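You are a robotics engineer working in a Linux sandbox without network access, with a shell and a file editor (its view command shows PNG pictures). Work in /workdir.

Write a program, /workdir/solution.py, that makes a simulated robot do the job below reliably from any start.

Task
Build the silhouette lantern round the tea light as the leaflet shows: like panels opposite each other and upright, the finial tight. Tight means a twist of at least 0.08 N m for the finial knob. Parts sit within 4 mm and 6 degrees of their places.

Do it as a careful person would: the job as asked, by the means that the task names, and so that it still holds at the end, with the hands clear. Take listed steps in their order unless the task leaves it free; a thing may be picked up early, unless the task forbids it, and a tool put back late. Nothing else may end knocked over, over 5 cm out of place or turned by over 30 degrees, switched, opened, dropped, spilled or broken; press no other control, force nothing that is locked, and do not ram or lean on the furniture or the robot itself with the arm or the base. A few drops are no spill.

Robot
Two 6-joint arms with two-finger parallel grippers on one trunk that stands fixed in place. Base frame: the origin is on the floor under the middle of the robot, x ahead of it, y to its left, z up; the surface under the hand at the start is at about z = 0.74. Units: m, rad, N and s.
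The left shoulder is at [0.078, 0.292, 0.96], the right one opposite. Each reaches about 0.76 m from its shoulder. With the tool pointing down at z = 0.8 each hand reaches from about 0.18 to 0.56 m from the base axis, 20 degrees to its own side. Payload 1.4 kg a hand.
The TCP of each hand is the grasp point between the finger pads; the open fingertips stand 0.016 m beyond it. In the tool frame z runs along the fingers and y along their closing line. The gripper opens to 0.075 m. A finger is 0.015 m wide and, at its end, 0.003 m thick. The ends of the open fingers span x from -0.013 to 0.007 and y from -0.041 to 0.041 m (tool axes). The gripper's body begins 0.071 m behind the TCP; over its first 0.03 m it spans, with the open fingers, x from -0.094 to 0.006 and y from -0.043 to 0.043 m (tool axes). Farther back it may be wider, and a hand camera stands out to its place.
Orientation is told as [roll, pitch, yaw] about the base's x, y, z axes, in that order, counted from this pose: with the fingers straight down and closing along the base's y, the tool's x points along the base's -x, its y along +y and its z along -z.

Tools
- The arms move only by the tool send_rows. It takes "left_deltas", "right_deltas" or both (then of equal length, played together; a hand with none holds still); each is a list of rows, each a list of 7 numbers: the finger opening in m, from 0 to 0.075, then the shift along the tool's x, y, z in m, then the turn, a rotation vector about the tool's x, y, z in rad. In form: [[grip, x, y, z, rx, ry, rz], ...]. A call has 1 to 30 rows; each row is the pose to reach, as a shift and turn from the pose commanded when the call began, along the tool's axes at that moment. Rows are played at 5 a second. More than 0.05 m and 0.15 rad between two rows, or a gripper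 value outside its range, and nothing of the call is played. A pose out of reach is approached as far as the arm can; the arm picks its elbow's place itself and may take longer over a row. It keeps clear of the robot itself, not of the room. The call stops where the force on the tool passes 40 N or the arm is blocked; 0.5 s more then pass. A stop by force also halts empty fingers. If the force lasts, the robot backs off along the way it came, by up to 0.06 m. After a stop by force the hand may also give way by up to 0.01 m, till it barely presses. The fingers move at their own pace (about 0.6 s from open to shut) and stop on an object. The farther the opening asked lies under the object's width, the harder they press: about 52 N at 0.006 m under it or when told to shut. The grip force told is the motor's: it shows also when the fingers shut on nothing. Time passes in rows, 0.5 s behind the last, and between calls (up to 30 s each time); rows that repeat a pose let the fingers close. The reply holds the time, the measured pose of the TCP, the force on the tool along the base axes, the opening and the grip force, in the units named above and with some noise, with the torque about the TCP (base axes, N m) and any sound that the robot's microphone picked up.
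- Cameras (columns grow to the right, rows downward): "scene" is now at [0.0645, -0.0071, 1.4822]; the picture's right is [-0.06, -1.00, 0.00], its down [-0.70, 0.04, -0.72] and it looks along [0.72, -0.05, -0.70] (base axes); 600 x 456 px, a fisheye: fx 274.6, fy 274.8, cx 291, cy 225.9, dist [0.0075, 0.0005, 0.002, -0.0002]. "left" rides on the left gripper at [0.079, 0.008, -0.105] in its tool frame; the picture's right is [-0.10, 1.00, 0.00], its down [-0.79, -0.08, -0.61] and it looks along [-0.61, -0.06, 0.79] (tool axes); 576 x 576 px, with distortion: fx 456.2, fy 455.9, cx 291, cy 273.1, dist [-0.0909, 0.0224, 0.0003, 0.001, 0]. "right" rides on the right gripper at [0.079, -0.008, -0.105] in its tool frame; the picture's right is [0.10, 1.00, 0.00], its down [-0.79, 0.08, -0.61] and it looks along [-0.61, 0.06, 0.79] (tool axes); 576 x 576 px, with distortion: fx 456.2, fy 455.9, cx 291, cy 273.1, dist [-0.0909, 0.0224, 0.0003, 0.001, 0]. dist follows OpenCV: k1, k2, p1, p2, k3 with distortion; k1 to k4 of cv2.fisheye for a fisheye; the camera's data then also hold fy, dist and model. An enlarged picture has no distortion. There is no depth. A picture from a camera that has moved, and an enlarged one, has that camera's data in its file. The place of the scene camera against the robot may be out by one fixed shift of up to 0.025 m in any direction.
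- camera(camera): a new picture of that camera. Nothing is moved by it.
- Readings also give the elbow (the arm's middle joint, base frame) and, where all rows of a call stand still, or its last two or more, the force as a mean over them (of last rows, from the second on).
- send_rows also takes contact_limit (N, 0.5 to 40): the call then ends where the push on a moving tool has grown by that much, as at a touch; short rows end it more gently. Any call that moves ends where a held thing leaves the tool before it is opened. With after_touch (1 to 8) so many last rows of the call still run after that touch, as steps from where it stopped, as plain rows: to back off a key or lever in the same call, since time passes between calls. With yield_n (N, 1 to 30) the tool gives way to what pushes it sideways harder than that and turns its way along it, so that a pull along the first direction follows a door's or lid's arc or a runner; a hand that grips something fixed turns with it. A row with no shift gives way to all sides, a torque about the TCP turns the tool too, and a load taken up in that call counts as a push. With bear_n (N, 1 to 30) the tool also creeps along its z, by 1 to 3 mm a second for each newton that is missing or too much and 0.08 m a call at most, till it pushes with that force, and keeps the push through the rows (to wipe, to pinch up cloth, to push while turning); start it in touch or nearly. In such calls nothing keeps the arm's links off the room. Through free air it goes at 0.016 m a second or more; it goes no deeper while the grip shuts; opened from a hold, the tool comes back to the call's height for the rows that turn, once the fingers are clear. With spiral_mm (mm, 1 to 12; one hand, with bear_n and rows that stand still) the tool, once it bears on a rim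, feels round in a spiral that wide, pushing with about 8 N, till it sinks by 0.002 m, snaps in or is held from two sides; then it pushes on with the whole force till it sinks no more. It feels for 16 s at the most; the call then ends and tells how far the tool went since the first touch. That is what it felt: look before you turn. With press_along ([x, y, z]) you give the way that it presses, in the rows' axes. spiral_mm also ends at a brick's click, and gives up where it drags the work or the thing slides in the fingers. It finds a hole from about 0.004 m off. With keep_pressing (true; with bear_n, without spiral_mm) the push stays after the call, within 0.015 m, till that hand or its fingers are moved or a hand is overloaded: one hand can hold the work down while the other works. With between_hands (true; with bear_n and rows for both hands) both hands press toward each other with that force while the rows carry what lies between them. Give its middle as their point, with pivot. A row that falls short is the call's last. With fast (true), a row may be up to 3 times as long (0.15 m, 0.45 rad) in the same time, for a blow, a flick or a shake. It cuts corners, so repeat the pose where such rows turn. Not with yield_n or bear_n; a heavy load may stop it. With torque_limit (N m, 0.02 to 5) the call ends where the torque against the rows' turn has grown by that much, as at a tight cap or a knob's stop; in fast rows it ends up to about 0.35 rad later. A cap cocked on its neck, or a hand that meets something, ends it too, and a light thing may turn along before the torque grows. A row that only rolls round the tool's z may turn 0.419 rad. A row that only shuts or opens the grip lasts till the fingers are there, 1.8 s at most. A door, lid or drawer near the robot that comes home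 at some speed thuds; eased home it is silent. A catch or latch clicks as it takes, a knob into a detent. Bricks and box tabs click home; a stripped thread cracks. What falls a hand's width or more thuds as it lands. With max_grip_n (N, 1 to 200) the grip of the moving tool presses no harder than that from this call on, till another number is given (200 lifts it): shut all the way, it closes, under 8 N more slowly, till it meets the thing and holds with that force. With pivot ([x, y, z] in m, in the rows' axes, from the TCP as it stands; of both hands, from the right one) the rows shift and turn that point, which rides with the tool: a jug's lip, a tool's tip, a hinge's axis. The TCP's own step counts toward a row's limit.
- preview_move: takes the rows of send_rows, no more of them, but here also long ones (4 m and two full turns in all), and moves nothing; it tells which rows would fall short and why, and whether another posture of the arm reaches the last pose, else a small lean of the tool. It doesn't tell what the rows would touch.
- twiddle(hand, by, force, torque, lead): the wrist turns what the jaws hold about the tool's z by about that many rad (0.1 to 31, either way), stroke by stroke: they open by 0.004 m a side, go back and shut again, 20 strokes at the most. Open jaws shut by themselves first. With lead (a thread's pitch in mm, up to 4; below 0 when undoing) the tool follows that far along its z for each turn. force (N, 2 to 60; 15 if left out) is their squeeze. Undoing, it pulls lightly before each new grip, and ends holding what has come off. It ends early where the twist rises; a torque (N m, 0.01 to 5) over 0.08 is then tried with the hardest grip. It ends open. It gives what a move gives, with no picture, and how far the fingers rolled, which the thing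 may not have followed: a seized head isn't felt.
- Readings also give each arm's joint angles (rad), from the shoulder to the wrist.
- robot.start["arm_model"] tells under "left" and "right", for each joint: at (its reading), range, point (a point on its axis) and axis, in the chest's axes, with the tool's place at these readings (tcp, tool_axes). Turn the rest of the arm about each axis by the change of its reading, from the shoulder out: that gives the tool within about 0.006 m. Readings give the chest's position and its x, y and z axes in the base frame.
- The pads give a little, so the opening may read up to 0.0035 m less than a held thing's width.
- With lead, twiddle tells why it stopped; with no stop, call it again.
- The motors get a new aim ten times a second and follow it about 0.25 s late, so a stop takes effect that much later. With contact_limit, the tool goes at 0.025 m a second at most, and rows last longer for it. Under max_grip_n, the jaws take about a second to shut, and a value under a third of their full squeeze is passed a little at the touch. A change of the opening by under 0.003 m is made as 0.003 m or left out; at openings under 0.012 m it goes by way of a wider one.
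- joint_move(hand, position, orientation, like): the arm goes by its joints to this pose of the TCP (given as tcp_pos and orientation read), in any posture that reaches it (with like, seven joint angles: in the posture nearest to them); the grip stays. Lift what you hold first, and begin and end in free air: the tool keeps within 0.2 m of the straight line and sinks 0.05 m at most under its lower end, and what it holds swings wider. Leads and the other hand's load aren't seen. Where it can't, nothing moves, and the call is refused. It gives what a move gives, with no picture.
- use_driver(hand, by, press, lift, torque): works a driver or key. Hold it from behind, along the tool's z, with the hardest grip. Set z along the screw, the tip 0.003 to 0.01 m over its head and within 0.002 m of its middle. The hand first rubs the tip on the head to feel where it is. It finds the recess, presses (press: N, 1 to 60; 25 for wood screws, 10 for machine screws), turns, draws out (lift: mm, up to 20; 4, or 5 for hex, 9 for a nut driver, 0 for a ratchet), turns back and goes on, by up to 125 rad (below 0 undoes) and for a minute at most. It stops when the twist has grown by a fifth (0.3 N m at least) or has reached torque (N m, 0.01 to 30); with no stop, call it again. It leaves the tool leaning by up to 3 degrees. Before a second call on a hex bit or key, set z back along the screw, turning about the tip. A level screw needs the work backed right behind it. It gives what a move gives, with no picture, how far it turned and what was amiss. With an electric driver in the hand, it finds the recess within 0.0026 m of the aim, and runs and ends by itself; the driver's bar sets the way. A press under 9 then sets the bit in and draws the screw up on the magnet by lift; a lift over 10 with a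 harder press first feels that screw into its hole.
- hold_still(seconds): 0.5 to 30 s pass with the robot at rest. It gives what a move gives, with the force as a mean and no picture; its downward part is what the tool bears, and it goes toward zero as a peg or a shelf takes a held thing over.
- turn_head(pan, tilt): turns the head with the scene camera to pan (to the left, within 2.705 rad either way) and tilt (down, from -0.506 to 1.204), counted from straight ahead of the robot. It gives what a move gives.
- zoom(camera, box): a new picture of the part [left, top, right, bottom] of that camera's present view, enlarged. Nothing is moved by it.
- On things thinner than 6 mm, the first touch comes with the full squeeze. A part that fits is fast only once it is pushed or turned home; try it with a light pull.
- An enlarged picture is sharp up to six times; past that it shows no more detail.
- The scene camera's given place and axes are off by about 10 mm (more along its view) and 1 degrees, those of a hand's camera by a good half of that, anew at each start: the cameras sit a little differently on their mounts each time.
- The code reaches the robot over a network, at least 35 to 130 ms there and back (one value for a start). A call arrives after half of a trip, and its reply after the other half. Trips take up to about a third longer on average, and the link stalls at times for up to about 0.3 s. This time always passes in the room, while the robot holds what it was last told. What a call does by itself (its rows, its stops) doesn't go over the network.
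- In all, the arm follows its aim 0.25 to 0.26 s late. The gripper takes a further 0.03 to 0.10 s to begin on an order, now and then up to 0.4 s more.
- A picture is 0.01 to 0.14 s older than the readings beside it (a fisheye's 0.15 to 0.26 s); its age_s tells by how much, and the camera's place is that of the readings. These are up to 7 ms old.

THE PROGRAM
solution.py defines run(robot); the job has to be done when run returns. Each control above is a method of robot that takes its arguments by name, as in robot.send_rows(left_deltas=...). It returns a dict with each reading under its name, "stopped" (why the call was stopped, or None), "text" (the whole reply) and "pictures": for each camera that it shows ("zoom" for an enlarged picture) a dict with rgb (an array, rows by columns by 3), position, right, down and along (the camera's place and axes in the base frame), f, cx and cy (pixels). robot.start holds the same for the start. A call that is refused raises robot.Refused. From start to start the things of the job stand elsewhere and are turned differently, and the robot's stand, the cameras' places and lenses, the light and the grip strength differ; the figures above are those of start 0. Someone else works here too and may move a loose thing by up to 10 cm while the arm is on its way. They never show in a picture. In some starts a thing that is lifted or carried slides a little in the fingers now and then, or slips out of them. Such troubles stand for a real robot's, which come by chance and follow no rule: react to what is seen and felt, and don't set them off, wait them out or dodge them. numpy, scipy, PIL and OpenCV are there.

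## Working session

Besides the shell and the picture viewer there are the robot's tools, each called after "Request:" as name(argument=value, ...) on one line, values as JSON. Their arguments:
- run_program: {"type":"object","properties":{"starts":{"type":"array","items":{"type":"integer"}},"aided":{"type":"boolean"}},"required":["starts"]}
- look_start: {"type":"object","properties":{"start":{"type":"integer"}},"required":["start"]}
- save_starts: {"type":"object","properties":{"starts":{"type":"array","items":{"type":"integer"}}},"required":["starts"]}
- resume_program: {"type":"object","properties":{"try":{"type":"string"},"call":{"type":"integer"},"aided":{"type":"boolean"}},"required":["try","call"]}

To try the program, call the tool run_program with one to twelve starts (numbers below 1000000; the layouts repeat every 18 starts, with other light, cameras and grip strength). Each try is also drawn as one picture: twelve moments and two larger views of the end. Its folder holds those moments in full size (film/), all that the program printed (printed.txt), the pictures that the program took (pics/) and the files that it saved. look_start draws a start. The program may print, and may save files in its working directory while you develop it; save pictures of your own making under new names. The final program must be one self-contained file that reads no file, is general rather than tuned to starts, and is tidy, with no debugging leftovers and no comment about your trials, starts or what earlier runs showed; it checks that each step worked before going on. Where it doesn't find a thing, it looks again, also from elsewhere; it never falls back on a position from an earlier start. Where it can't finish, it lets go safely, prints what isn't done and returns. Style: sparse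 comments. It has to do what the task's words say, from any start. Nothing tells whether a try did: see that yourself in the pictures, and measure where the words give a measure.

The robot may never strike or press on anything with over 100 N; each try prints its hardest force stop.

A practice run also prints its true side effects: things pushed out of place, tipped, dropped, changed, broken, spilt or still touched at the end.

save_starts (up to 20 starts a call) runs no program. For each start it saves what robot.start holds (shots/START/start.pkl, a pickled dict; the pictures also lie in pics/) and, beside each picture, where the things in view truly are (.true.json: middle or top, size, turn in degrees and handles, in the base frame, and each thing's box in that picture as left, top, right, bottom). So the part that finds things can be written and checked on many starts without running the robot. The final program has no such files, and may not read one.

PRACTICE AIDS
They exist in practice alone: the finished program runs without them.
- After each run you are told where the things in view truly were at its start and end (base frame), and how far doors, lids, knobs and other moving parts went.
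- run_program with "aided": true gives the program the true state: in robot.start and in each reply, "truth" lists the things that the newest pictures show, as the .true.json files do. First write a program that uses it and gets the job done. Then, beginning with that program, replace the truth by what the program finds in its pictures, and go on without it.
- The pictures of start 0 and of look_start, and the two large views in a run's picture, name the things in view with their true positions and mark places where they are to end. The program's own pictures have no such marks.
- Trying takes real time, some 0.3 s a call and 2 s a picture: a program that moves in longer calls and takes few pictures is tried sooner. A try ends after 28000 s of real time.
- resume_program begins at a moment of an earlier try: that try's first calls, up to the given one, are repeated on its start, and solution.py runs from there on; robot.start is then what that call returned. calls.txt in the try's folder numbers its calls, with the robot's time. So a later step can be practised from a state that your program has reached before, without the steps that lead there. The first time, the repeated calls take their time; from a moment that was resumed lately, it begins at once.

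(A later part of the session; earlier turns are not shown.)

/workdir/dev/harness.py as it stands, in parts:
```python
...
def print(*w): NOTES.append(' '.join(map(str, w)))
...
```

Request:
run_program(starts=[18,19,20,21,22,23], aided=true)

```text
start 18: the program ran to its end; ended at 5 s after 12 calls; force stops 0; side effects: none; picture: runs/016_start18/film.png
truly, at the start (base frame, m): battery tea light middle [0.37, 0.319, 0.766], turned 70.0 degrees; corner post middle [0.427, 0.298, 0.803], turned -90.0 degrees; corner post middle [0.427, 0.253, 0.803], turned -90.0 degrees; corner post middle [0.427, 0.208, 0.803], turned -90.0 degrees; corner post middle [0.427, 0.163, 0.803], turned -90.0 degrees; fir tree panel middle [0.455, -0.12, 0.792], turned -90.0 degrees; butterfly panel middle [0.455, -0.22, 0.792], turned -90.0 degrees; fir tree panel middle [0.365, -0.22, 0.792], turned -90.0 degrees; butterfly panel middle [0.365, -0.12, 0.792], turned -90.0 degrees; lantern roof middle [0.279, -0.175, 0.776], turned 60.0 degrees; finial knob middle [0.251, 0.195, 0.764], turned 125.0 degrees; lantern base middle [0.372, 0.03, 0.765], turned -90.0 degrees; green job board middle [0.342, 0.03, 0.756], turned -90.0 degrees; pendant box middle [0.372, -0.66, 0.749], turned -86.0 degrees; wax tin middle [0.462, -0.66, 0.748], turned -90.0 degrees; lantern leaflet middle [0.639, 0.001, 0.873], turned -82.0 degrees
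truly, at the end (base frame, m): battery tea light middle [0.37, 0.319, 0.766], turned 70.0 degrees; corner post middle [0.427, 0.298, 0.803], turned -90.0 degrees; corner post middle [0.427, 0.253, 0.803], turned -90.0 degrees; corner post middle [0.427, 0.208, 0.803], turned -90.0 degrees; corner post middle [0.427, 0.163, 0.803], turned -90.0 degrees; fir tree panel middle [0.455, -0.12, 0.792], turned -90.0 degrees; butterfly panel middle [0.455, -0.22, 0.792], turned -90.0 degrees; fir tree panel middle [0.365, -0.22, 0.792], turned -90.0 degrees; butterfly panel middle [0.365, -0.12, 0.792], turned -90.0 degrees; lantern roof middle [0.279, -0.175, 0.776], turned 60.0 degrees; finial knob middle [0.251, 0.195, 0.764], turned 125.0 degrees; pendant box middle [0.372, -0.66, 0.749], turned -86.0 degrees; wax tin middle [0.462, -0.66, 0.748], turned -90.0 degrees
calls 12 cpu 1 fits 0

start 19: the program ran to its end; ended at 6 s after 12 calls; force stops 0; side effects: none; picture: runs/016_start19/film.png
truly, at the start (base frame, m): battery tea light middle [0.335, 0.122, 0.766], turned 175.0 degrees; corner post middle [0.477, 0.297, 0.803], turned -90.0 degrees; corner post middle [0.477, 0.252, 0.803], turned -90.0 degrees; corner post middle [0.477, 0.207, 0.803], turned -90.0 degrees; corner post middle [0.477, 0.162, 0.803], turned -90.0 degrees; fir tree panel middle [0.505, -0.12, 0.792], turned -90.0 degrees; butterfly panel middle [0.505, -0.22, 0.792], turned -90.0 degrees; fir tree panel middle [0.415, -0.22, 0.792], turned -90.0 degrees; butterfly panel middle [0.415, -0.12, 0.792], turned -90.0 degrees; lantern roof middle [0.316, -0.115, 0.776], turned 6.0 degrees; finial knob middle [0.283, 0.01, 0.764], turned 174.0 degrees;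 pendant box middle [0.422, -0.66, 0.749], turned -86.0 degrees; wax tin middle [0.512, -0.66, 0.748], turned -90.0 degrees
truly, at the end (base frame, m): battery tea light middle [0.335, 0.122, 0.766], turned 175.0 degrees; corner post middle [0.477, 0.297, 0.803], turned -90.0 degrees; corner post middle [0.477, 0.252, 0.803], turned -90.0 degrees; corner post middle [0.477, 0.207, 0.803], turned -90.0 degrees; corner post middle [0.477, 0.162, 0.803], turned -90.0 degrees; fir tree panel middle [0.505, -0.12, 0.792], turned -90.0 degrees; butterfly panel middle [0.505, -0.22, 0.792], turned -90.0 degrees; fir tree panel middle [0.415, -0.22, 0.792], turned -90.0 degrees; butterfly panel middle [0.415, -0.12, 0.792], turned -90.0 degrees; lantern roof middle [0.316, -0.115, 0.776], turned 6.0 degrees; finial knob middle [0.283, 0.01, 0.764], turned 174.0 degrees; pendant box middle [0.422, -0.66, 0.749], turned -86.0 degrees; wax tin middle [0.512, -0.66, 0.748], turned -90.0 degrees
calls 12 cpu 1 fits 0

start 20: the program ran to its end; ended at 5 s after 12 calls; force stops 0; side effects: none; picture: runs/016_start20/film.png
truly, at the start (base frame, m): battery tea light middle [0.358, 0.041, 0.766], turned -167.0 degrees; corner post middle [0.527, 0.297, 0.803], turned -90.0 degrees; corner post middle [0.527, 0.252, 0.803], turned -90.0 degrees; corner post middle [0.527, 0.207, 0.803], turned -90.0 degrees; corner post middle [0.527, 0.162, 0.803], turned -90.0 degrees; fir tree panel middle [0.555, -0.12, 0.792], turned -90.0 degrees; butterfly panel middle [0.555, -0.22, 0.792], turned -90.0 degrees; fir tree panel middle [0.465, -0.22, 0.792], turned -90.0 degrees; butterfly panel middle [0.465, -0.12, 0.792], turned -90.0 degrees; lantern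 roof middle [0.376, -0.211, 0.776], turned 66.0 degrees; finial knob middle [0.487, 0.244, 0.764], turned -68.0 degrees; pendant box middle [0.472, -0.66, 0.749], turned -86.0 degrees; wax tin middle [0.562, -0.66, 0.748], turned -90.0 degrees
truly, at the end (base frame, m): battery tea light middle [0.358, 0.041, 0.766], turned -167.0 degrees; corner post middle [0.527, 0.297, 0.803], turned -90.0 degrees; corner post middle [0.527, 0.252, 0.803], turned -90.0 degrees; corner post middle [0.527, 0.207, 0.803], turned -90.0 degrees; corner post middle [0.527, 0.162, 0.803], turned -90.0 degrees; fir tree panel middle [0.555, -0.12, 0.792], turned -90.0 degrees; butterfly panel middle [0.555, -0.22, 0.792], turned -90.0 degrees; fir tree panel middle [0.465, -0.22, 0.792], turned -90.0 degrees; butterfly panel middle [0.465, -0.12, 0.792], turned -90.0 degrees; lantern roof middle [0.376, -0.211, 0.776], turned 66.0 degrees; finial knob middle [0.487, 0.244, 0.764], turned -68.0 degrees; pendant box middle [0.472, -0.66, 0.749], turned -86.0 degrees
calls 12 cpu 1 fits 0

start 21: the program ran to its end; ended at 5 s after 12 calls; force stops 0; side effects: none; picture: runs/016_start21/film.png
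truly, at the start (base frame, m): battery tea light middle [0.337, 0.4, 0.766], turned -70.0 degrees; corner post middle [0.427, 0.348, 0.803], turned -90.0 degrees; corner post middle [0.427, 0.303, 0.803], turned -90.0 degrees; corner post middle [0.427, 0.258, 0.803], turned -90.0 degrees; corner post middle [0.427, 0.213, 0.803], turned -90.0 degrees; fir tree panel middle [0.455, -0.07, 0.792], turned -90.0 degrees; butterfly panel middle [0.455, -0.17, 0.792], turned -90.0 degrees; fir tree panel middle [0.365, -0.17, 0.792], turned -90.0 degrees; butterfly panel middle [0.365, -0.07, 0.792], turned -90.0 degrees; lantern roof middle [0.28, -0.055, 0.776], turned -179.0 degrees; finial knob middle [0.263, 0.059, 0.764], turned -65.0 degrees; pendant box middle [0.372, -0.61, 0.749], turned -86.0 degrees; lantern base middle [0.372, 0.08, 0.765], turned -90.0 degrees; green job board middle [0.342, 0.08, 0.756], turned -90.0 degrees; wax tin middle [0.462, -0.61, 0.748], turned -90.0 degrees; lantern leaflet middle [0.638, 0.052, 0.873], turned -99.0 degrees
truly, at the end (base frame, m): battery tea light middle [0.337, 0.4, 0.766], turned -70.0 degrees; corner post middle [0.427, 0.348, 0.803], turned -90.0 degrees; corner post middle [0.427, 0.303, 0.803], turned -90.0 degrees; corner post middle [0.427, 0.258, 0.803], turned -90.0 degrees; corner post middle [0.427, 0.213, 0.803], turned -90.0 degrees; fir tree panel middle [0.455, -0.07, 0.792], turned -90.0 degrees; butterfly panel middle [0.455, -0.17, 0.792], turned -90.0 degrees; fir tree panel middle [0.365, -0.17, 0.792], turned -90.0 degrees; butterfly panel middle [0.365, -0.07, 0.792], turned -90.0 degrees; lantern roof middle [0.28, -0.055, 0.776], turned -179.0 degrees; finial knob middle [0.263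, 0.059, 0.764], turned -65.0 degrees; pendant box middle [0.372, -0.61, 0.749], turned -86.0 degrees; wax tin middle [0.462, -0.61, 0.748], turned -90.0 degrees
calls 12 cpu 1 fits 0

start 22: the program ran to its end; ended at 6 s after 12 calls; force stops 0; side effects: none; picture: runs/016_start22/film.png
truly, at the start (base frame, m): battery tea light middle [0.338, 0.155, 0.766], turned -35.0 degrees; corner post middle [0.427, 0.198, 0.803], turned -90.0 degrees; corner post middle [0.427, 0.153, 0.803], turned -90.0 degrees; corner post middle [0.427, 0.108, 0.803], turned -90.0 degrees; corner post middle [0.427, 0.063, 0.803], turned -90.0 degrees; fir tree panel middle [0.455, -0.22, 0.792], turned -90.0 degrees; butterfly panel middle [0.455, -0.32, 0.792], turned -90.0 degrees; fir tree panel middle [0.365, -0.32, 0.792], turned -90.0 degrees; butterfly panel middle [0.365, -0.22, 0.792], turned -90.0 degrees; lantern roof middle [0.267, -0.26, 0.776], turned -90.0 degrees; finial knob middle [0.284, 0.192, 0.764], turned -103.0 degrees; lantern base middle [0.372, -0.07, 0.765], turned -90.0 degrees; green job board middle [0.342, -0.07, 0.756], turned -90.0 degrees; lantern leaflet middle [0.644, -0.128, 0.873], turned -87.0 degrees
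truly, at the end (base frame, m): battery tea light middle [0.338, 0.155, 0.766], turned -35.0 degrees; corner post middle [0.427, 0.198, 0.803], turned -90.0 degrees; corner post middle [0.427, 0.153, 0.803], turned -90.0 degrees; corner post middle [0.427, 0.108, 0.803], turned -90.0 degrees; corner post middle [0.427, 0.063, 0.803], turned -90.0 degrees; fir tree panel middle [0.455, -0.22, 0.792], turned -90.0 degrees; butterfly panel middle [0.455, -0.32, 0.792], turned -90.0 degrees; fir tree panel middle [0.365, -0.32, 0.792], turned -90.0 degrees; butterfly panel middle [0.365, -0.22, 0.792], turned -90.0 degrees; lantern roof middle [0.267, -0.26, 0.776], turned -90.0 degrees; finial knob middle [0.284, 0.192, 0.764], turned -103.0 degrees; pendant box middle [0.372, -0.76, 0.749], turned -86.0 degrees; wax tin middle [0.462, -0.76, 0.748], turned -90.0 degrees
calls 12 cpu 1 fits 0

start 23: the program ran to its end; ended at 5 s after 12 calls; force stops 0; side effects: none; picture: runs/016_start23/film.png
truly, at the start (base frame, m): battery tea light middle [0.37, 0.314, 0.766], turned 94.0 degrees; corner post middle [0.427, 0.348, 0.803], turned -90.0 degrees; corner post middle [0.427, 0.303, 0.803], turned -90.0 degrees; corner post middle [0.427, 0.258, 0.803], turned -90.0 degrees; corner post middle [0.427, 0.213, 0.803], turned -90.0 degrees; fir tree panel middle [0.455, -0.07, 0.792], turned -90.0 degrees; butterfly panel middle [0.455, -0.17, 0.792], turned -90.0 degrees; fir tree panel middle [0.365, -0.17, 0.792], turned -90.0 degrees; butterfly panel middle [0.365, -0.07, 0.792], turned -90.0 degrees; lantern roof middle [0.276, -0.182, 0.776], turned -73.0 degrees; finial knob middle [0.248, 0.173, 0.764], turned -66.0 degrees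; pendant box middle [0.372, -0.61, 0.749], turned -86.0 degrees; wax tin middle [0.462, -0.61, 0.748], turned -90.0 degrees
truly, at the end (base frame, m): battery tea light middle [0.37, 0.314, 0.766], turned 94.0 degrees; corner post middle [0.427, 0.348, 0.803], turned -90.0 degrees; corner post middle [0.427, 0.303, 0.803], turned -90.0 degrees; corner post middle [0.427, 0.258, 0.803], turned -90.0 degrees; corner post middle [0.427, 0.213, 0.803], turned -90.0 degrees; fir tree panel middle [0.455, -0.07, 0.792], turned -90.0 degrees; butterfly panel middle [0.455, -0.17, 0.792], turned -90.0 degrees; fir tree panel middle [0.365, -0.17, 0.792], turned -90.0 degrees; butterfly panel middle [0.365, -0.07, 0.792], turned -90.0 degrees; lantern roof middle [0.276, -0.182, 0.776], turned -73.0 degrees; finial knob middle [0.248, 0.173, 0.764], turned -66.0 degrees; pendant box middle [0.372, -0.61, 0.749], turned -86.0 degrees; wax tin middle [0.462, -0.61, 0.748], turned -90.0 degrees
calls 12 cpu 1 fits 0
```

Request:
run_program(starts=[25,28,29,30,31,32], aided=true)

```text
start 25: the program ran to its end; ended at 6 s after 12 calls; force stops 0; side effects: none; picture: runs/017_start25/film.png
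truly, at the start (base frame, m): battery tea light middle [0.552, 0.125, 0.763], turned 52.0 degrees; corner post middle [0.477, 0.147, 0.803], turned -90.0 degrees; corner post middle [0.477, 0.102, 0.803], turned -90.0 degrees; corner post middle [0.477, 0.057, 0.803], turned -90.0 degrees; corner post middle [0.477, 0.012, 0.803], turned -90.0 degrees; fir tree panel middle [0.505, -0.27, 0.792], turned -90.0 degrees; butterfly panel middle [0.505, -0.37, 0.792], turned -90.0 degrees; fir tree panel middle [0.415, -0.37, 0.792], turned -90.0 degrees; butterfly panel middle [0.415, -0.27, 0.792], turned -90.0 degrees; lantern roof middle [0.329, -0.265, 0.776], turned -5.0 degrees; finial knob middle [0.519, 0.198, 0.764], turned 64.0 degrees; lantern base middle [0.422, -0.12, 0.765], turned -90.0 degrees; green job board middle [0.392, -0.12, 0.756], turned -90.0 degrees; lantern leaflet middle [0.669, -0.212, 0.873], turned -91.0 degrees
truly, at the end (base frame, m): battery tea light middle [0.552, 0.125, 0.763], turned 52.0 degrees; corner post middle [0.477, 0.147, 0.803], turned -90.0 degrees; corner post middle [0.477, 0.102, 0.803], turned -90.0 degrees; corner post middle [0.477, 0.057, 0.803], turned -90.0 degrees; corner post middle [0.477, 0.012, 0.803], turned -90.0 degrees; fir tree panel middle [0.505, -0.27, 0.792], turned -90.0 degrees; butterfly panel middle [0.505, -0.37, 0.792], turned -90.0 degrees; fir tree panel middle [0.415, -0.37, 0.792], turned -90.0 degrees; butterfly panel middle [0.415, -0.27, 0.792], turned -90.0 degrees; lantern roof middle [0.329, -0.265, 0.776], turned -5.0 degrees; finial knob middle [0.519, 0.198, 0.764], turned 64.0 degrees; pendant box middle [0.422, -0.81, 0.749], turned -86.0 degrees
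calls 12 cpu 1 fits 0

start 28: the program ran to its end; ended at 5 s after 12 calls; force stops 0; side effects: none; picture: runs/017_start28/film.png
truly, at the start (base frame, m): battery tea light middle [0.339, 0.11, 0.766], turned -162.0 degrees; corner post middle [0.527, 0.198, 0.803], turned -90.0 degrees; corner post middle [0.527, 0.153, 0.803], turned -90.0 degrees; corner post middle [0.527, 0.108, 0.803], turned -90.0 degrees; corner post middle [0.527, 0.063, 0.803], turned -90.0 degrees; fir tree panel middle [0.555, -0.22, 0.792], turned -90.0 degrees; butterfly panel middle [0.555, -0.32, 0.792], turned -90.0 degrees; fir tree panel middle [0.465, -0.32, 0.792], turned -90.0 degrees; butterfly panel middle [0.465, -0.22, 0.792], turned -90.0 degrees; lantern roof middle [0.392, -0.297, 0.776], turned 95.0 degrees; finial knob middle [0.58, 0.245, 0.764], turned -133.0 degrees; pendant box middle [0.472, -0.76, 0.749], turned -86.0 degrees
truly, at the end (base frame, m): battery tea light middle [0.339, 0.11, 0.766], turned -162.0 degrees; corner post middle [0.527, 0.198, 0.803], turned -90.0 degrees; corner post middle [0.527, 0.153, 0.803], turned -90.0 degrees; corner post middle [0.527, 0.108, 0.803], turned -90.0 degrees; corner post middle [0.527, 0.063, 0.803], turned -90.0 degrees; fir tree panel middle [0.555, -0.22, 0.792], turned -90.0 degrees; butterfly panel middle [0.555, -0.32, 0.792], turned -90.0 degrees; fir tree panel middle [0.465, -0.32, 0.792], turned -90.0 degrees; butterfly panel middle [0.465, -0.22, 0.792], turned -90.0 degrees; lantern roof middle [0.392, -0.297, 0.776], turned 95.0 degrees; finial knob middle [0.58, 0.245, 0.764], turned -133.0 degrees; pendant box middle [0.472, -0.76, 0.749], turned -86.0 degrees
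calls 12 cpu 1 fits 0

start 29: the program ran to its end; ended at 5 s after 12 calls; force stops 0; side effects: none; picture: runs/017_start29/film.png
truly, at the start (base frame, m): battery tea light middle [0.287, 0.045, 0.766], turned 170.0 degrees; corner post middle [0.477, 0.197, 0.803], turned -90.0 degrees; corner post middle [0.477, 0.152, 0.803], turned -90.0 degrees; corner post middle [0.477, 0.107, 0.803], turned -90.0 degrees; corner post middle [0.477, 0.062, 0.803], turned -90.0 degrees; fir tree panel middle [0.505, -0.22, 0.792], turned -90.0 degrees; butterfly panel middle [0.505, -0.32, 0.792], turned -90.0 degrees; fir tree panel middle [0.415, -0.32, 0.792], turned -90.0 degrees; butterfly panel middle [0.415, -0.22, 0.792], turned -90.0 degrees; lantern roof middle [0.325, -0.348, 0.776], turned -86.0 degrees; pendant box middle [0.422, -0.76, 0.749], turned -86.0 degrees
truly, at the end (base frame, m): battery tea light middle [0.287, 0.045, 0.766], turned 170.0 degrees; corner post middle [0.477, 0.197, 0.803], turned -90.0 degrees; corner post middle [0.477, 0.152, 0.803], turned -90.0 degrees; corner post middle [0.477, 0.107, 0.803], turned -90.0 degrees; corner post middle [0.477, 0.062, 0.803], turned -90.0 degrees; fir tree panel middle [0.505, -0.22, 0.792], turned -90.0 degrees; butterfly panel middle [0.505, -0.32, 0.792], turned -90.0 degrees; fir tree panel middle [0.415, -0.32, 0.792], turned -90.0 degrees; butterfly panel middle [0.415, -0.22, 0.792], turned -90.0 degrees; lantern roof middle [0.325, -0.348, 0.776], turned -86.0 degrees; pendant box middle [0.422, -0.76, 0.749], turned -86.0 degrees
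calls 12 cpu 1 fits 0

start 30: the program ran to its end; ended at 4 s after 12 calls; force stops 0; side effects: none; picture: runs/017_start30/film.png
truly, at the start (base frame, m): battery tea light middle [0.373, -0.018, 0.766], turned 40.0 degrees; corner post middle [0.527, 0.197, 0.803], turned -90.0 degrees; corner post middle [0.527, 0.152, 0.803], turned -90.0 degrees; corner post middle [0.527, 0.107, 0.803], turned -90.0 degrees; corner post middle [0.527, 0.062, 0.803], turned -90.0 degrees; fir tree panel middle [0.555, -0.22, 0.792], turned -90.0 degrees; butterfly panel middle [0.555, -0.32, 0.792], turned -90.0 degrees; fir tree panel middle [0.465, -0.32, 0.792], turned -90.0 degrees; butterfly panel middle [0.465, -0.22, 0.792], turned -90.0 degrees; lantern roof middle [0.389, -0.232, 0.776], turned -16.0 degrees; finial knob middle [0.48, 0.051, 0.764], turned -51.0 degrees; pendant box middle [0.472, -0.76, 0.749], turned -86.0 degrees
truly, at the end (base frame, m): battery tea light middle [0.373, -0.018, 0.766], turned 40.0 degrees; corner post middle [0.527, 0.197, 0.803], turned -90.0 degrees; corner post middle [0.527, 0.152, 0.803], turned -90.0 degrees; corner post middle [0.527, 0.107, 0.803], turned -90.0 degrees; corner post middle [0.527, 0.062, 0.803], turned -90.0 degrees; fir tree panel middle [0.555, -0.22, 0.792], turned -90.0 degrees; butterfly panel middle [0.555, -0.32, 0.792], turned -90.0 degrees; fir tree panel middle [0.465, -0.32, 0.792], turned -90.0 degrees; butterfly panel middle [0.465, -0.22, 0.792], turned -90.0 degrees; lantern roof middle [0.389, -0.232, 0.776], turned -16.0 degrees; finial knob middle [0.48, 0.051, 0.764], turned -51.0 degrees; pendant box middle [0.472, -0.76, 0.749], turned -86.0 degrees
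calls 12 cpu 1 fits 0

start 31: the program ran to its end; ended at 5 s after 12 calls; force stops 0; side effects: none; picture: runs/017_start31/film.png
truly, at the start (base frame, m): battery tea light middle [0.293, 0.006, 0.766], turned -14.0 degrees; corner post middle [0.477, 0.247, 0.803], turned -90.0 degrees; corner post middle [0.477, 0.202, 0.803], turned -90.0 degrees; corner post middle [0.477, 0.157, 0.803], turned -90.0 degrees; corner post middle [0.477, 0.112, 0.803], turned -90.0 degrees; fir tree panel middle [0.505, -0.17, 0.792], turned -90.0 degrees; butterfly panel middle [0.505, -0.27, 0.792], turned -90.0 degrees; fir tree panel middle [0.415, -0.27, 0.792], turned -90.0 degrees; butterfly panel middle [0.415, -0.17, 0.792], turned -90.0 degrees; lantern roof middle [0.317, -0.21, 0.776], turned -90.0 degrees; finial knob middle [0.431, 0.297, 0.764], turned -156.0 degrees; pendant box middle [0.422, -0.71, 0.749], turned -86.0 degrees; wax tin middle [0.512, -0.71, 0.748], turned -90.0 degrees
truly, at the end (base frame, m): battery tea light middle [0.293, 0.006, 0.766], turned -14.0 degrees; corner post middle [0.477, 0.247, 0.803], turned -90.0 degrees; corner post middle [0.477, 0.202, 0.803], turned -90.0 degrees; corner post middle [0.477, 0.157, 0.803], turned -90.0 degrees; corner post middle [0.477, 0.112, 0.803], turned -90.0 degrees; fir tree panel middle [0.505, -0.17, 0.792], turned -90.0 degrees; butterfly panel middle [0.505, -0.27, 0.792], turned -90.0 degrees; fir tree panel middle [0.415, -0.27, 0.792], turned -90.0 degrees; butterfly panel middle [0.415, -0.17, 0.792], turned -90.0 degrees; lantern roof middle [0.317, -0.21, 0.776], turned -90.0 degrees; finial knob middle [0.431, 0.297, 0.764], turned -156.0 degrees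; pendant box middle [0.422, -0.71, 0.749], turned -86.0 degrees; wax tin middle [0.512, -0.71, 0.748], turned -90.0 degrees
calls 12 cpu 1 fits 0

start 32: the program ran to its end; ended at 6 s after 12 calls; force stops 0; side effects: none; picture: runs/017_start32/film.png
truly, at the start (base frame, m): battery tea light middle [0.258, 0.208, 0.766], turned -112.0 degrees; corner post middle [0.427, 0.247, 0.803], turned -90.0 degrees; corner post middle [0.427, 0.202, 0.803], turned -90.0 degrees; corner post middle [0.427, 0.157, 0.803], turned -90.0 degrees; corner post middle [0.427, 0.112, 0.803], turned -90.0 degrees; fir tree panel middle [0.455, -0.17, 0.792], turned -90.0 degrees; butterfly panel middle [0.455, -0.27, 0.792], turned -90.0 degrees; fir tree panel middle [0.365, -0.27, 0.792], turned -90.0 degrees; butterfly panel middle [0.365, -0.17, 0.792], turned -90.0 degrees; lantern roof middle [0.267, -0.21, 0.776], turned -90.0 degrees; finial knob middle [0.385, 0.178, 0.764], turned -88.0 degrees; lantern base middle [0.372, -0.02, 0.765], turned -90.0 degrees; green job board middle [0.342, -0.02, 0.756], turned -90.0 degrees; lantern leaflet middle [0.64, -0.038, 0.873], turned -93.0 degrees
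truly, at the end (base frame, m): battery tea light middle [0.258, 0.208, 0.766], turned -112.0 degrees; corner post middle [0.427, 0.247, 0.803], turned -90.0 degrees; corner post middle [0.427, 0.202, 0.803], turned -90.0 degrees; corner post middle [0.427, 0.157, 0.803], turned -90.0 degrees; corner post middle [0.427, 0.112, 0.803], turned -90.0 degrees; fir tree panel middle [0.455, -0.17, 0.792], turned -90.0 degrees; butterfly panel middle [0.455, -0.27, 0.792], turned -90.0 degrees; fir tree panel middle [0.365, -0.27, 0.792], turned -90.0 degrees; butterfly panel middle [0.365, -0.17, 0.792], turned -90.0 degrees; lantern roof middle [0.267, -0.21, 0.776], turned -90.0 degrees; finial knob middle [0.385, 0.178, 0.764], turned -88.0 degrees; pendant box middle [0.372, -0.71, 0.749], turned -86.0 degrees; wax tin middle [0.462, -0.71, 0.748], turned -90.0 degrees
calls 12 cpu 1 fits 0
```

```bash
cd /workdir && python3 -c "
from PIL import Image
import glob
f=sorted(glob.glob('runs/01[67]_start*/pano.png')); print(f, Image.open(f[0]).size)
W,H=660,340; im=Image.new('RGB',(3*W,4*H))
for i,x in enumerate(f): im.paste(Image.open(x).resize((W,H),Image.LANCZOS),(i%3*W,i//3*H))
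im.save('/tmp/a.png')"
```

```text
['runs/016_start18/pano.png', 'runs/016_start19/pano.png', 'runs/016_start20/pano.png', 'runs/016_start21/pano.png', 'runs/016_start22/pano.png', 'runs/016_start23/pano.png', 'runs/017_start25/pano.png', 'runs/017_start28/pano.png', 'runs/017_start29/pano.png', 'runs/017_start30/pano.png', 'runs/017_start31/pano.png', 'runs/017_start32/pano.png'] (1996, 789)
```

View /tmp/a.png

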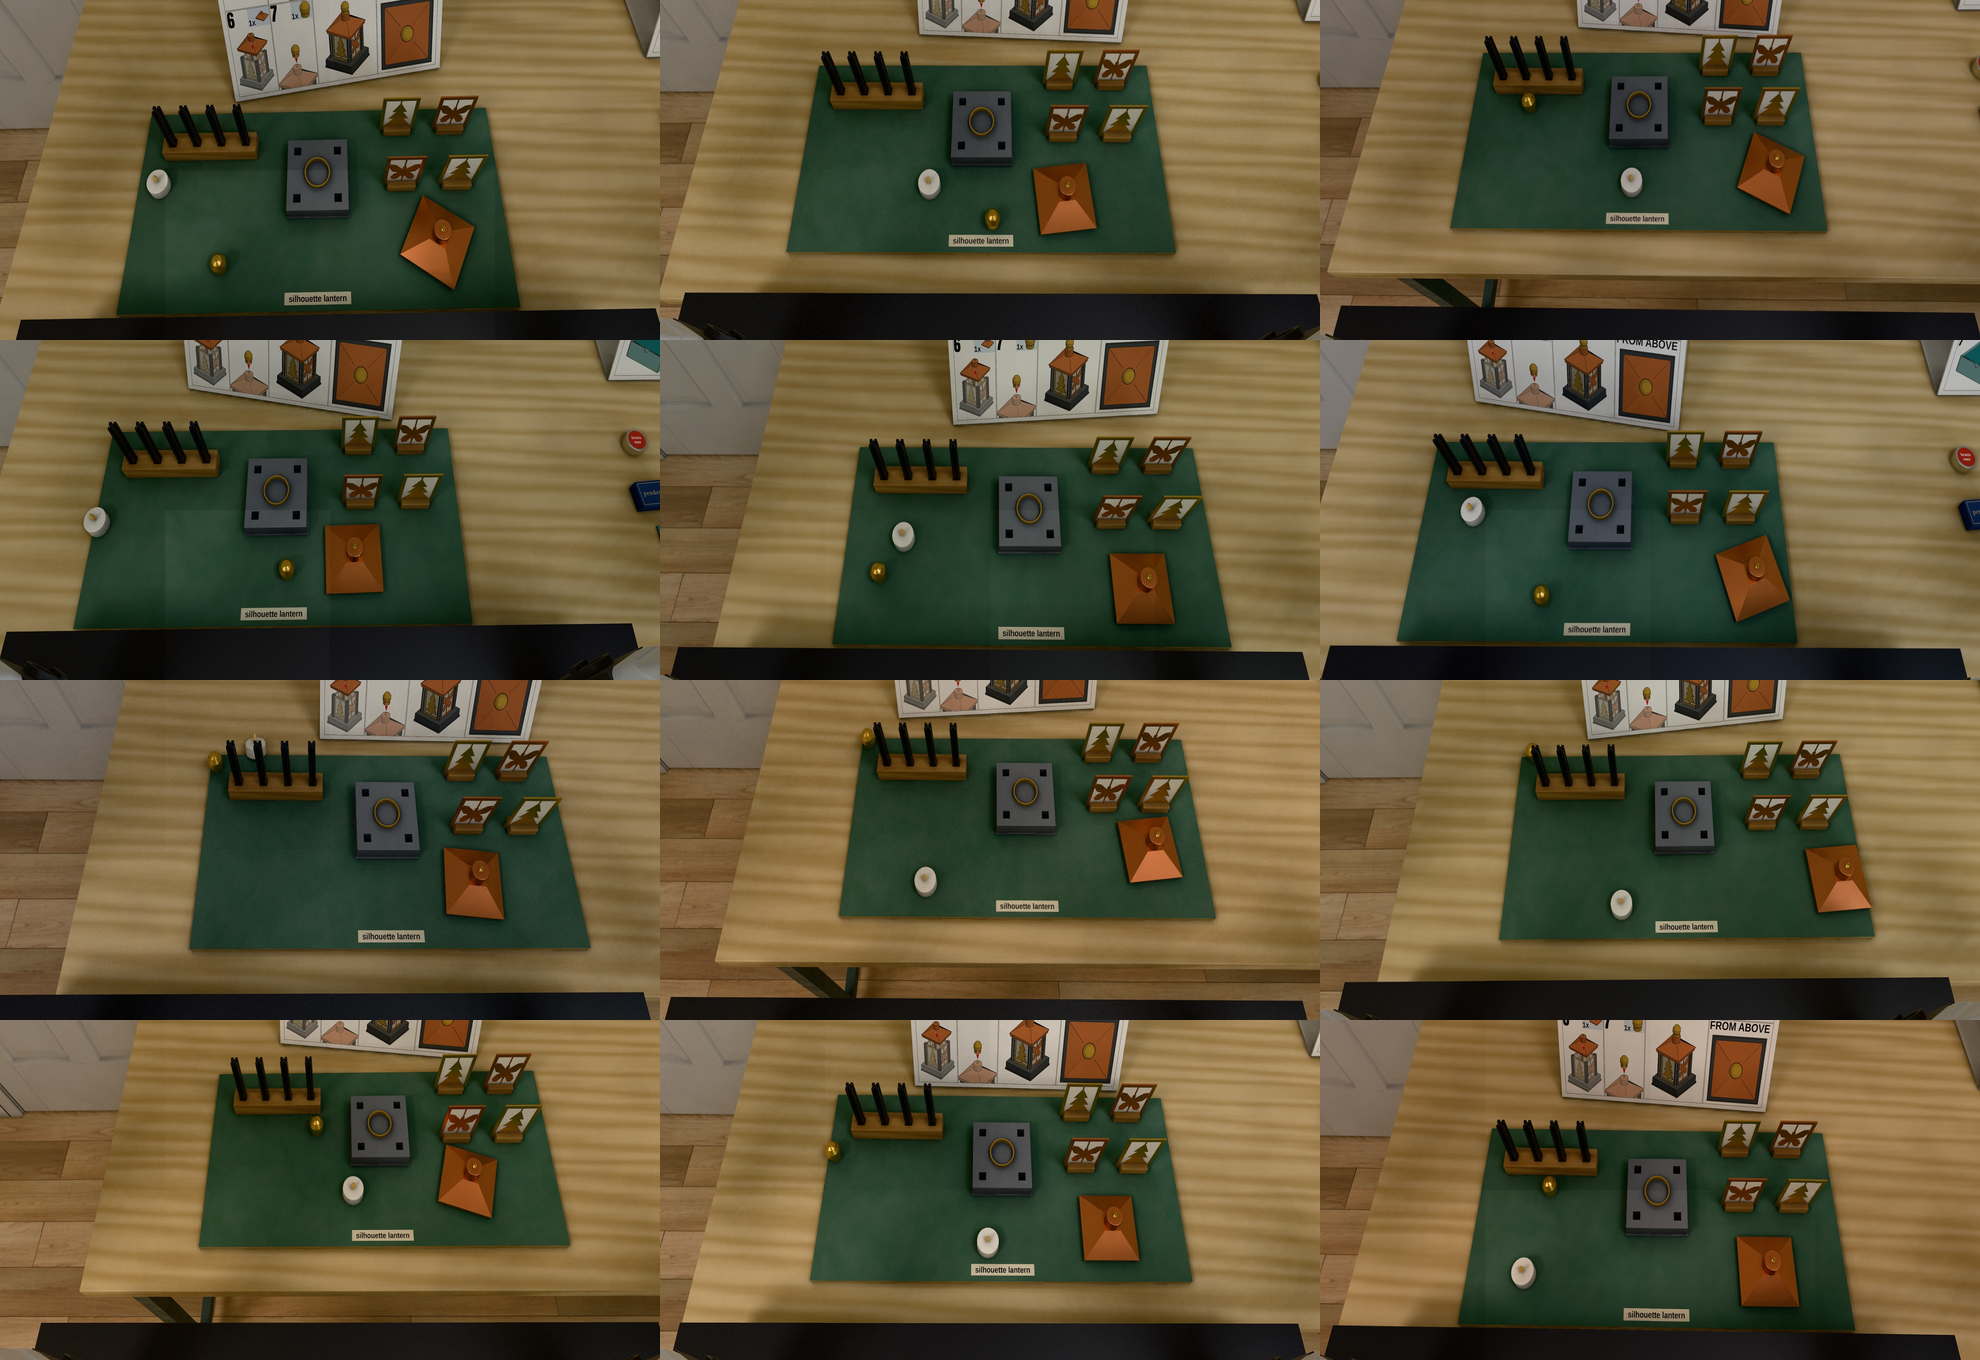

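```bash
cd /workdir && wc -l src/*.py dev/*.py && cat src/a_geom.py src/b_shape.py
```

```text
    86 src/a_geom.py
    70 src/b_shape.py
   223 src/c_vision.py
    92 src/d_models.py
   236 src/e_arm.py
   116 src/f_room.py
    84 src/g_parts.py
   213 src/h_bench.py
    21 src/h_survey.py
   300 src/i_fit.py
    25 dev/ba.py
    23 dev/ba2.py
    23 dev/basefit.py
    38 dev/common.py
    25 dev/exp1.py
     6 dev/exp10.py
    60 dev/exp2.py
    65 dev/exp3.py
    55 dev/exp4.py
    12 dev/exp5.py
    77 dev/exp6.py
    11 dev/exp7.py
    16 dev/exp8.py
    21 dev/exp9.py
    28 dev/fake.py
    62 dev/fing.py
    30 dev/fric.py
    13 dev/grip.py
   126 dev/harness.py
    25 dev/kfit.py
    22 dev/kin.py
    50 dev/lash.py
    28 dev/off.py
    27 dev/plans.py
    17 dev/plot.py
     6 dev/resume.py
    64 dev/trk.py
  2396 total
from functools import lru_cache

import numpy as np
from scipy import ndimage as ndi
from scipy.sparse.csgraph import dijkstra
from scipy.spatial import ConvexHull
from scipy.spatial.transform import Rotation

MM = 0.001
DEG = np.pi / 180
EX, EY, EZ = np.eye(3)
DOWN = np.diag([-1.0, 1.0, -1.0])


class Failed(Exception):
    pass


# ---------------------------------------------------------------- geometry

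def unit(v):
    return v / np.linalg.norm(v, axis=-1, keepdims=True)


def turn(w):
    a = np.sqrt(w[0] ** 2 + w[1] ** 2 + w[2] ** 2)
    if a < 1e-12:
        return np.eye(3)
    k = np.array([[0, -w[2], w[1]], [w[2], 0, -w[0]], [-w[1], w[0], 0]]) / a
    return np.eye(3) + np.sin(a) * k + (1 - np.cos(a)) * k @ k


def turn_of(R):
    return Rotation.from_matrix(R[:3, :3]).as_rotvec()


def pose(p=(0, 0, 0), R=None):
    T = np.eye(4)
    T[:3, 3] = p
    if R is not None:
        T[:3, :3] = R
    return T


def twist(x):
    return pose(x[:3], turn(x[3:6]))


def twist_of(T):
    return np.r_[T[:3, 3], turn_of(T)]


def inv(T):
    return pose(-T[:3, :3].T @ T[:3, 3], T[:3, :3].T)


def apply(T, P):
    return np.asarray(P, float) @ T[:3, :3].T + T[:3, 3]


def gap(A, B):
    """Shift and turn from pose A to pose B, in the outer frame."""
    return np.r_[B[:3, 3] - A[:3, 3], turn_of(B[:3, :3] @ A[:3, :3].T)]


def nudged(T, d):
    d = np.r_[d, np.zeros(6 - len(d))]
    return pose(T[:3, 3] + d[:3], turn(d[3:]) @ T[:3, :3])


def swung(T, point, w):
    """Pose T turned by the rotation vector w about a point of the outer frame."""
    return pose(point, turn(w)) @ pose(-np.asarray(point)) @ T


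def between(A, B, n):
    return [nudged(A, gap(A, B) * k / n) for k in range(1, n + 1)]


def jacobian(fn, x, step=1e-6):
    y = fn(x)
    return y, np.stack([(fn(x + step * e) - y) / step for e in np.eye(len(x))], -1)


def wrap(a, period=2 * np.pi):
    return (a + period / 2) % period - period / 2


# ---------------------------------------------------------------- shapes

DARK = np.ones(3) / np.sqrt(3)
ANY = np.zeros(3)


def edge(a, b, face, out, behind=ANY, tint=ANY, step=3 * MM):
    """Samples of an edge: point, tangent, face normal, way off the face, a normal that has to
    look away from the camera, and the colour change met on leaving the face."""
    a, b = np.asarray(a, float), np.asarray(b, float)
    n = max(1, round(np.linalg.norm(b - a) / step))
    points = a + (b - a) * (0.05 + 0.9 * (np.arange(n)[:, None] + 0.5) / n)
    return np.c_[points, np.tile(np.r_[unit(b - a), face, out, behind, tint], (n, 1))]


def outline(points, tint=ANY, folds=None, step=3 * MM):
    """The edges of a convex piece: its silhouette and, if a tint is given for them, its sharp folds."""
    hull = ConvexHull(points)
    normals, found = hull.equations[:, :3], []
    for i, corners in enumerate(hull.simplices):
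        for k, j in enumerate(hull.neighbors[i]):
            cos = normals[i] @ normals[j]
            if cos < 0.9999:
                a, b = hull.points[np.delete(corners, k)]
                out = unit(normals[j] - cos * normals[i])
                found.append(edge(a, b, normals[i], out, normals[j], tint, step))
                if folds is not None and cos < 0.9 and tuple(normals[i, ::-1]) > tuple(normals[j, ::-1]):
                    found.append(edge(a, b, normals[i], out, -normals[j], folds, step))
    return np.vstack(found)


def square(centre, half, inward, tint, step):
    sign = -1 if inward else 1
    return np.vstack([edge(centre + half * (d - e), centre + half * (d + e), EZ, sign * d, ANY, tint, step)
                      for d, e in ((EX, EY), (EY, EX), (-EX, EY), (-EY, EX))])


def box(xs, ys, zs):
    return np.array([[x, y, z] for x in xs for y in ys for z in zs]) * MM


def lathe(profile, n=36):
    a = np.arange(n) * 2 * np.pi / n
    return np.vstack([np.c_[r * np.cos(a), r * np.sin(a), np.full(n, z)] for r, z in profile]) * MM


class Shape:
    """Convex pieces, which hide and obstruct, and the edges that are looked for in pictures."""

    def __init__(self, pieces, edges=(), black=False):
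        self.pieces, self.black = pieces, black
        self.planes = [np.unique(ConvexHull(p).equations.round(7), axis=0) for p in pieces]
        self.edges = np.vstack(edges) if len(edges) else np.zeros((0, 18))


class Frame:
    """A pose, in the world or on a parent; with a spread it is free to be fitted."""

    def __init__(self, T, spread=None, parent=None, shape=None):
        self.T, self.parent, self.shape = T, parent, shape
        self.spread = None if spread is None else np.asarray(spread, float) * MM
        self.support = 0.0

    def world(self):
        return self.T if self.parent is None else self.parent.world() @ self.T

    def chain(self):
        return [self] + (self.parent.chain() if self.parent else [])
```

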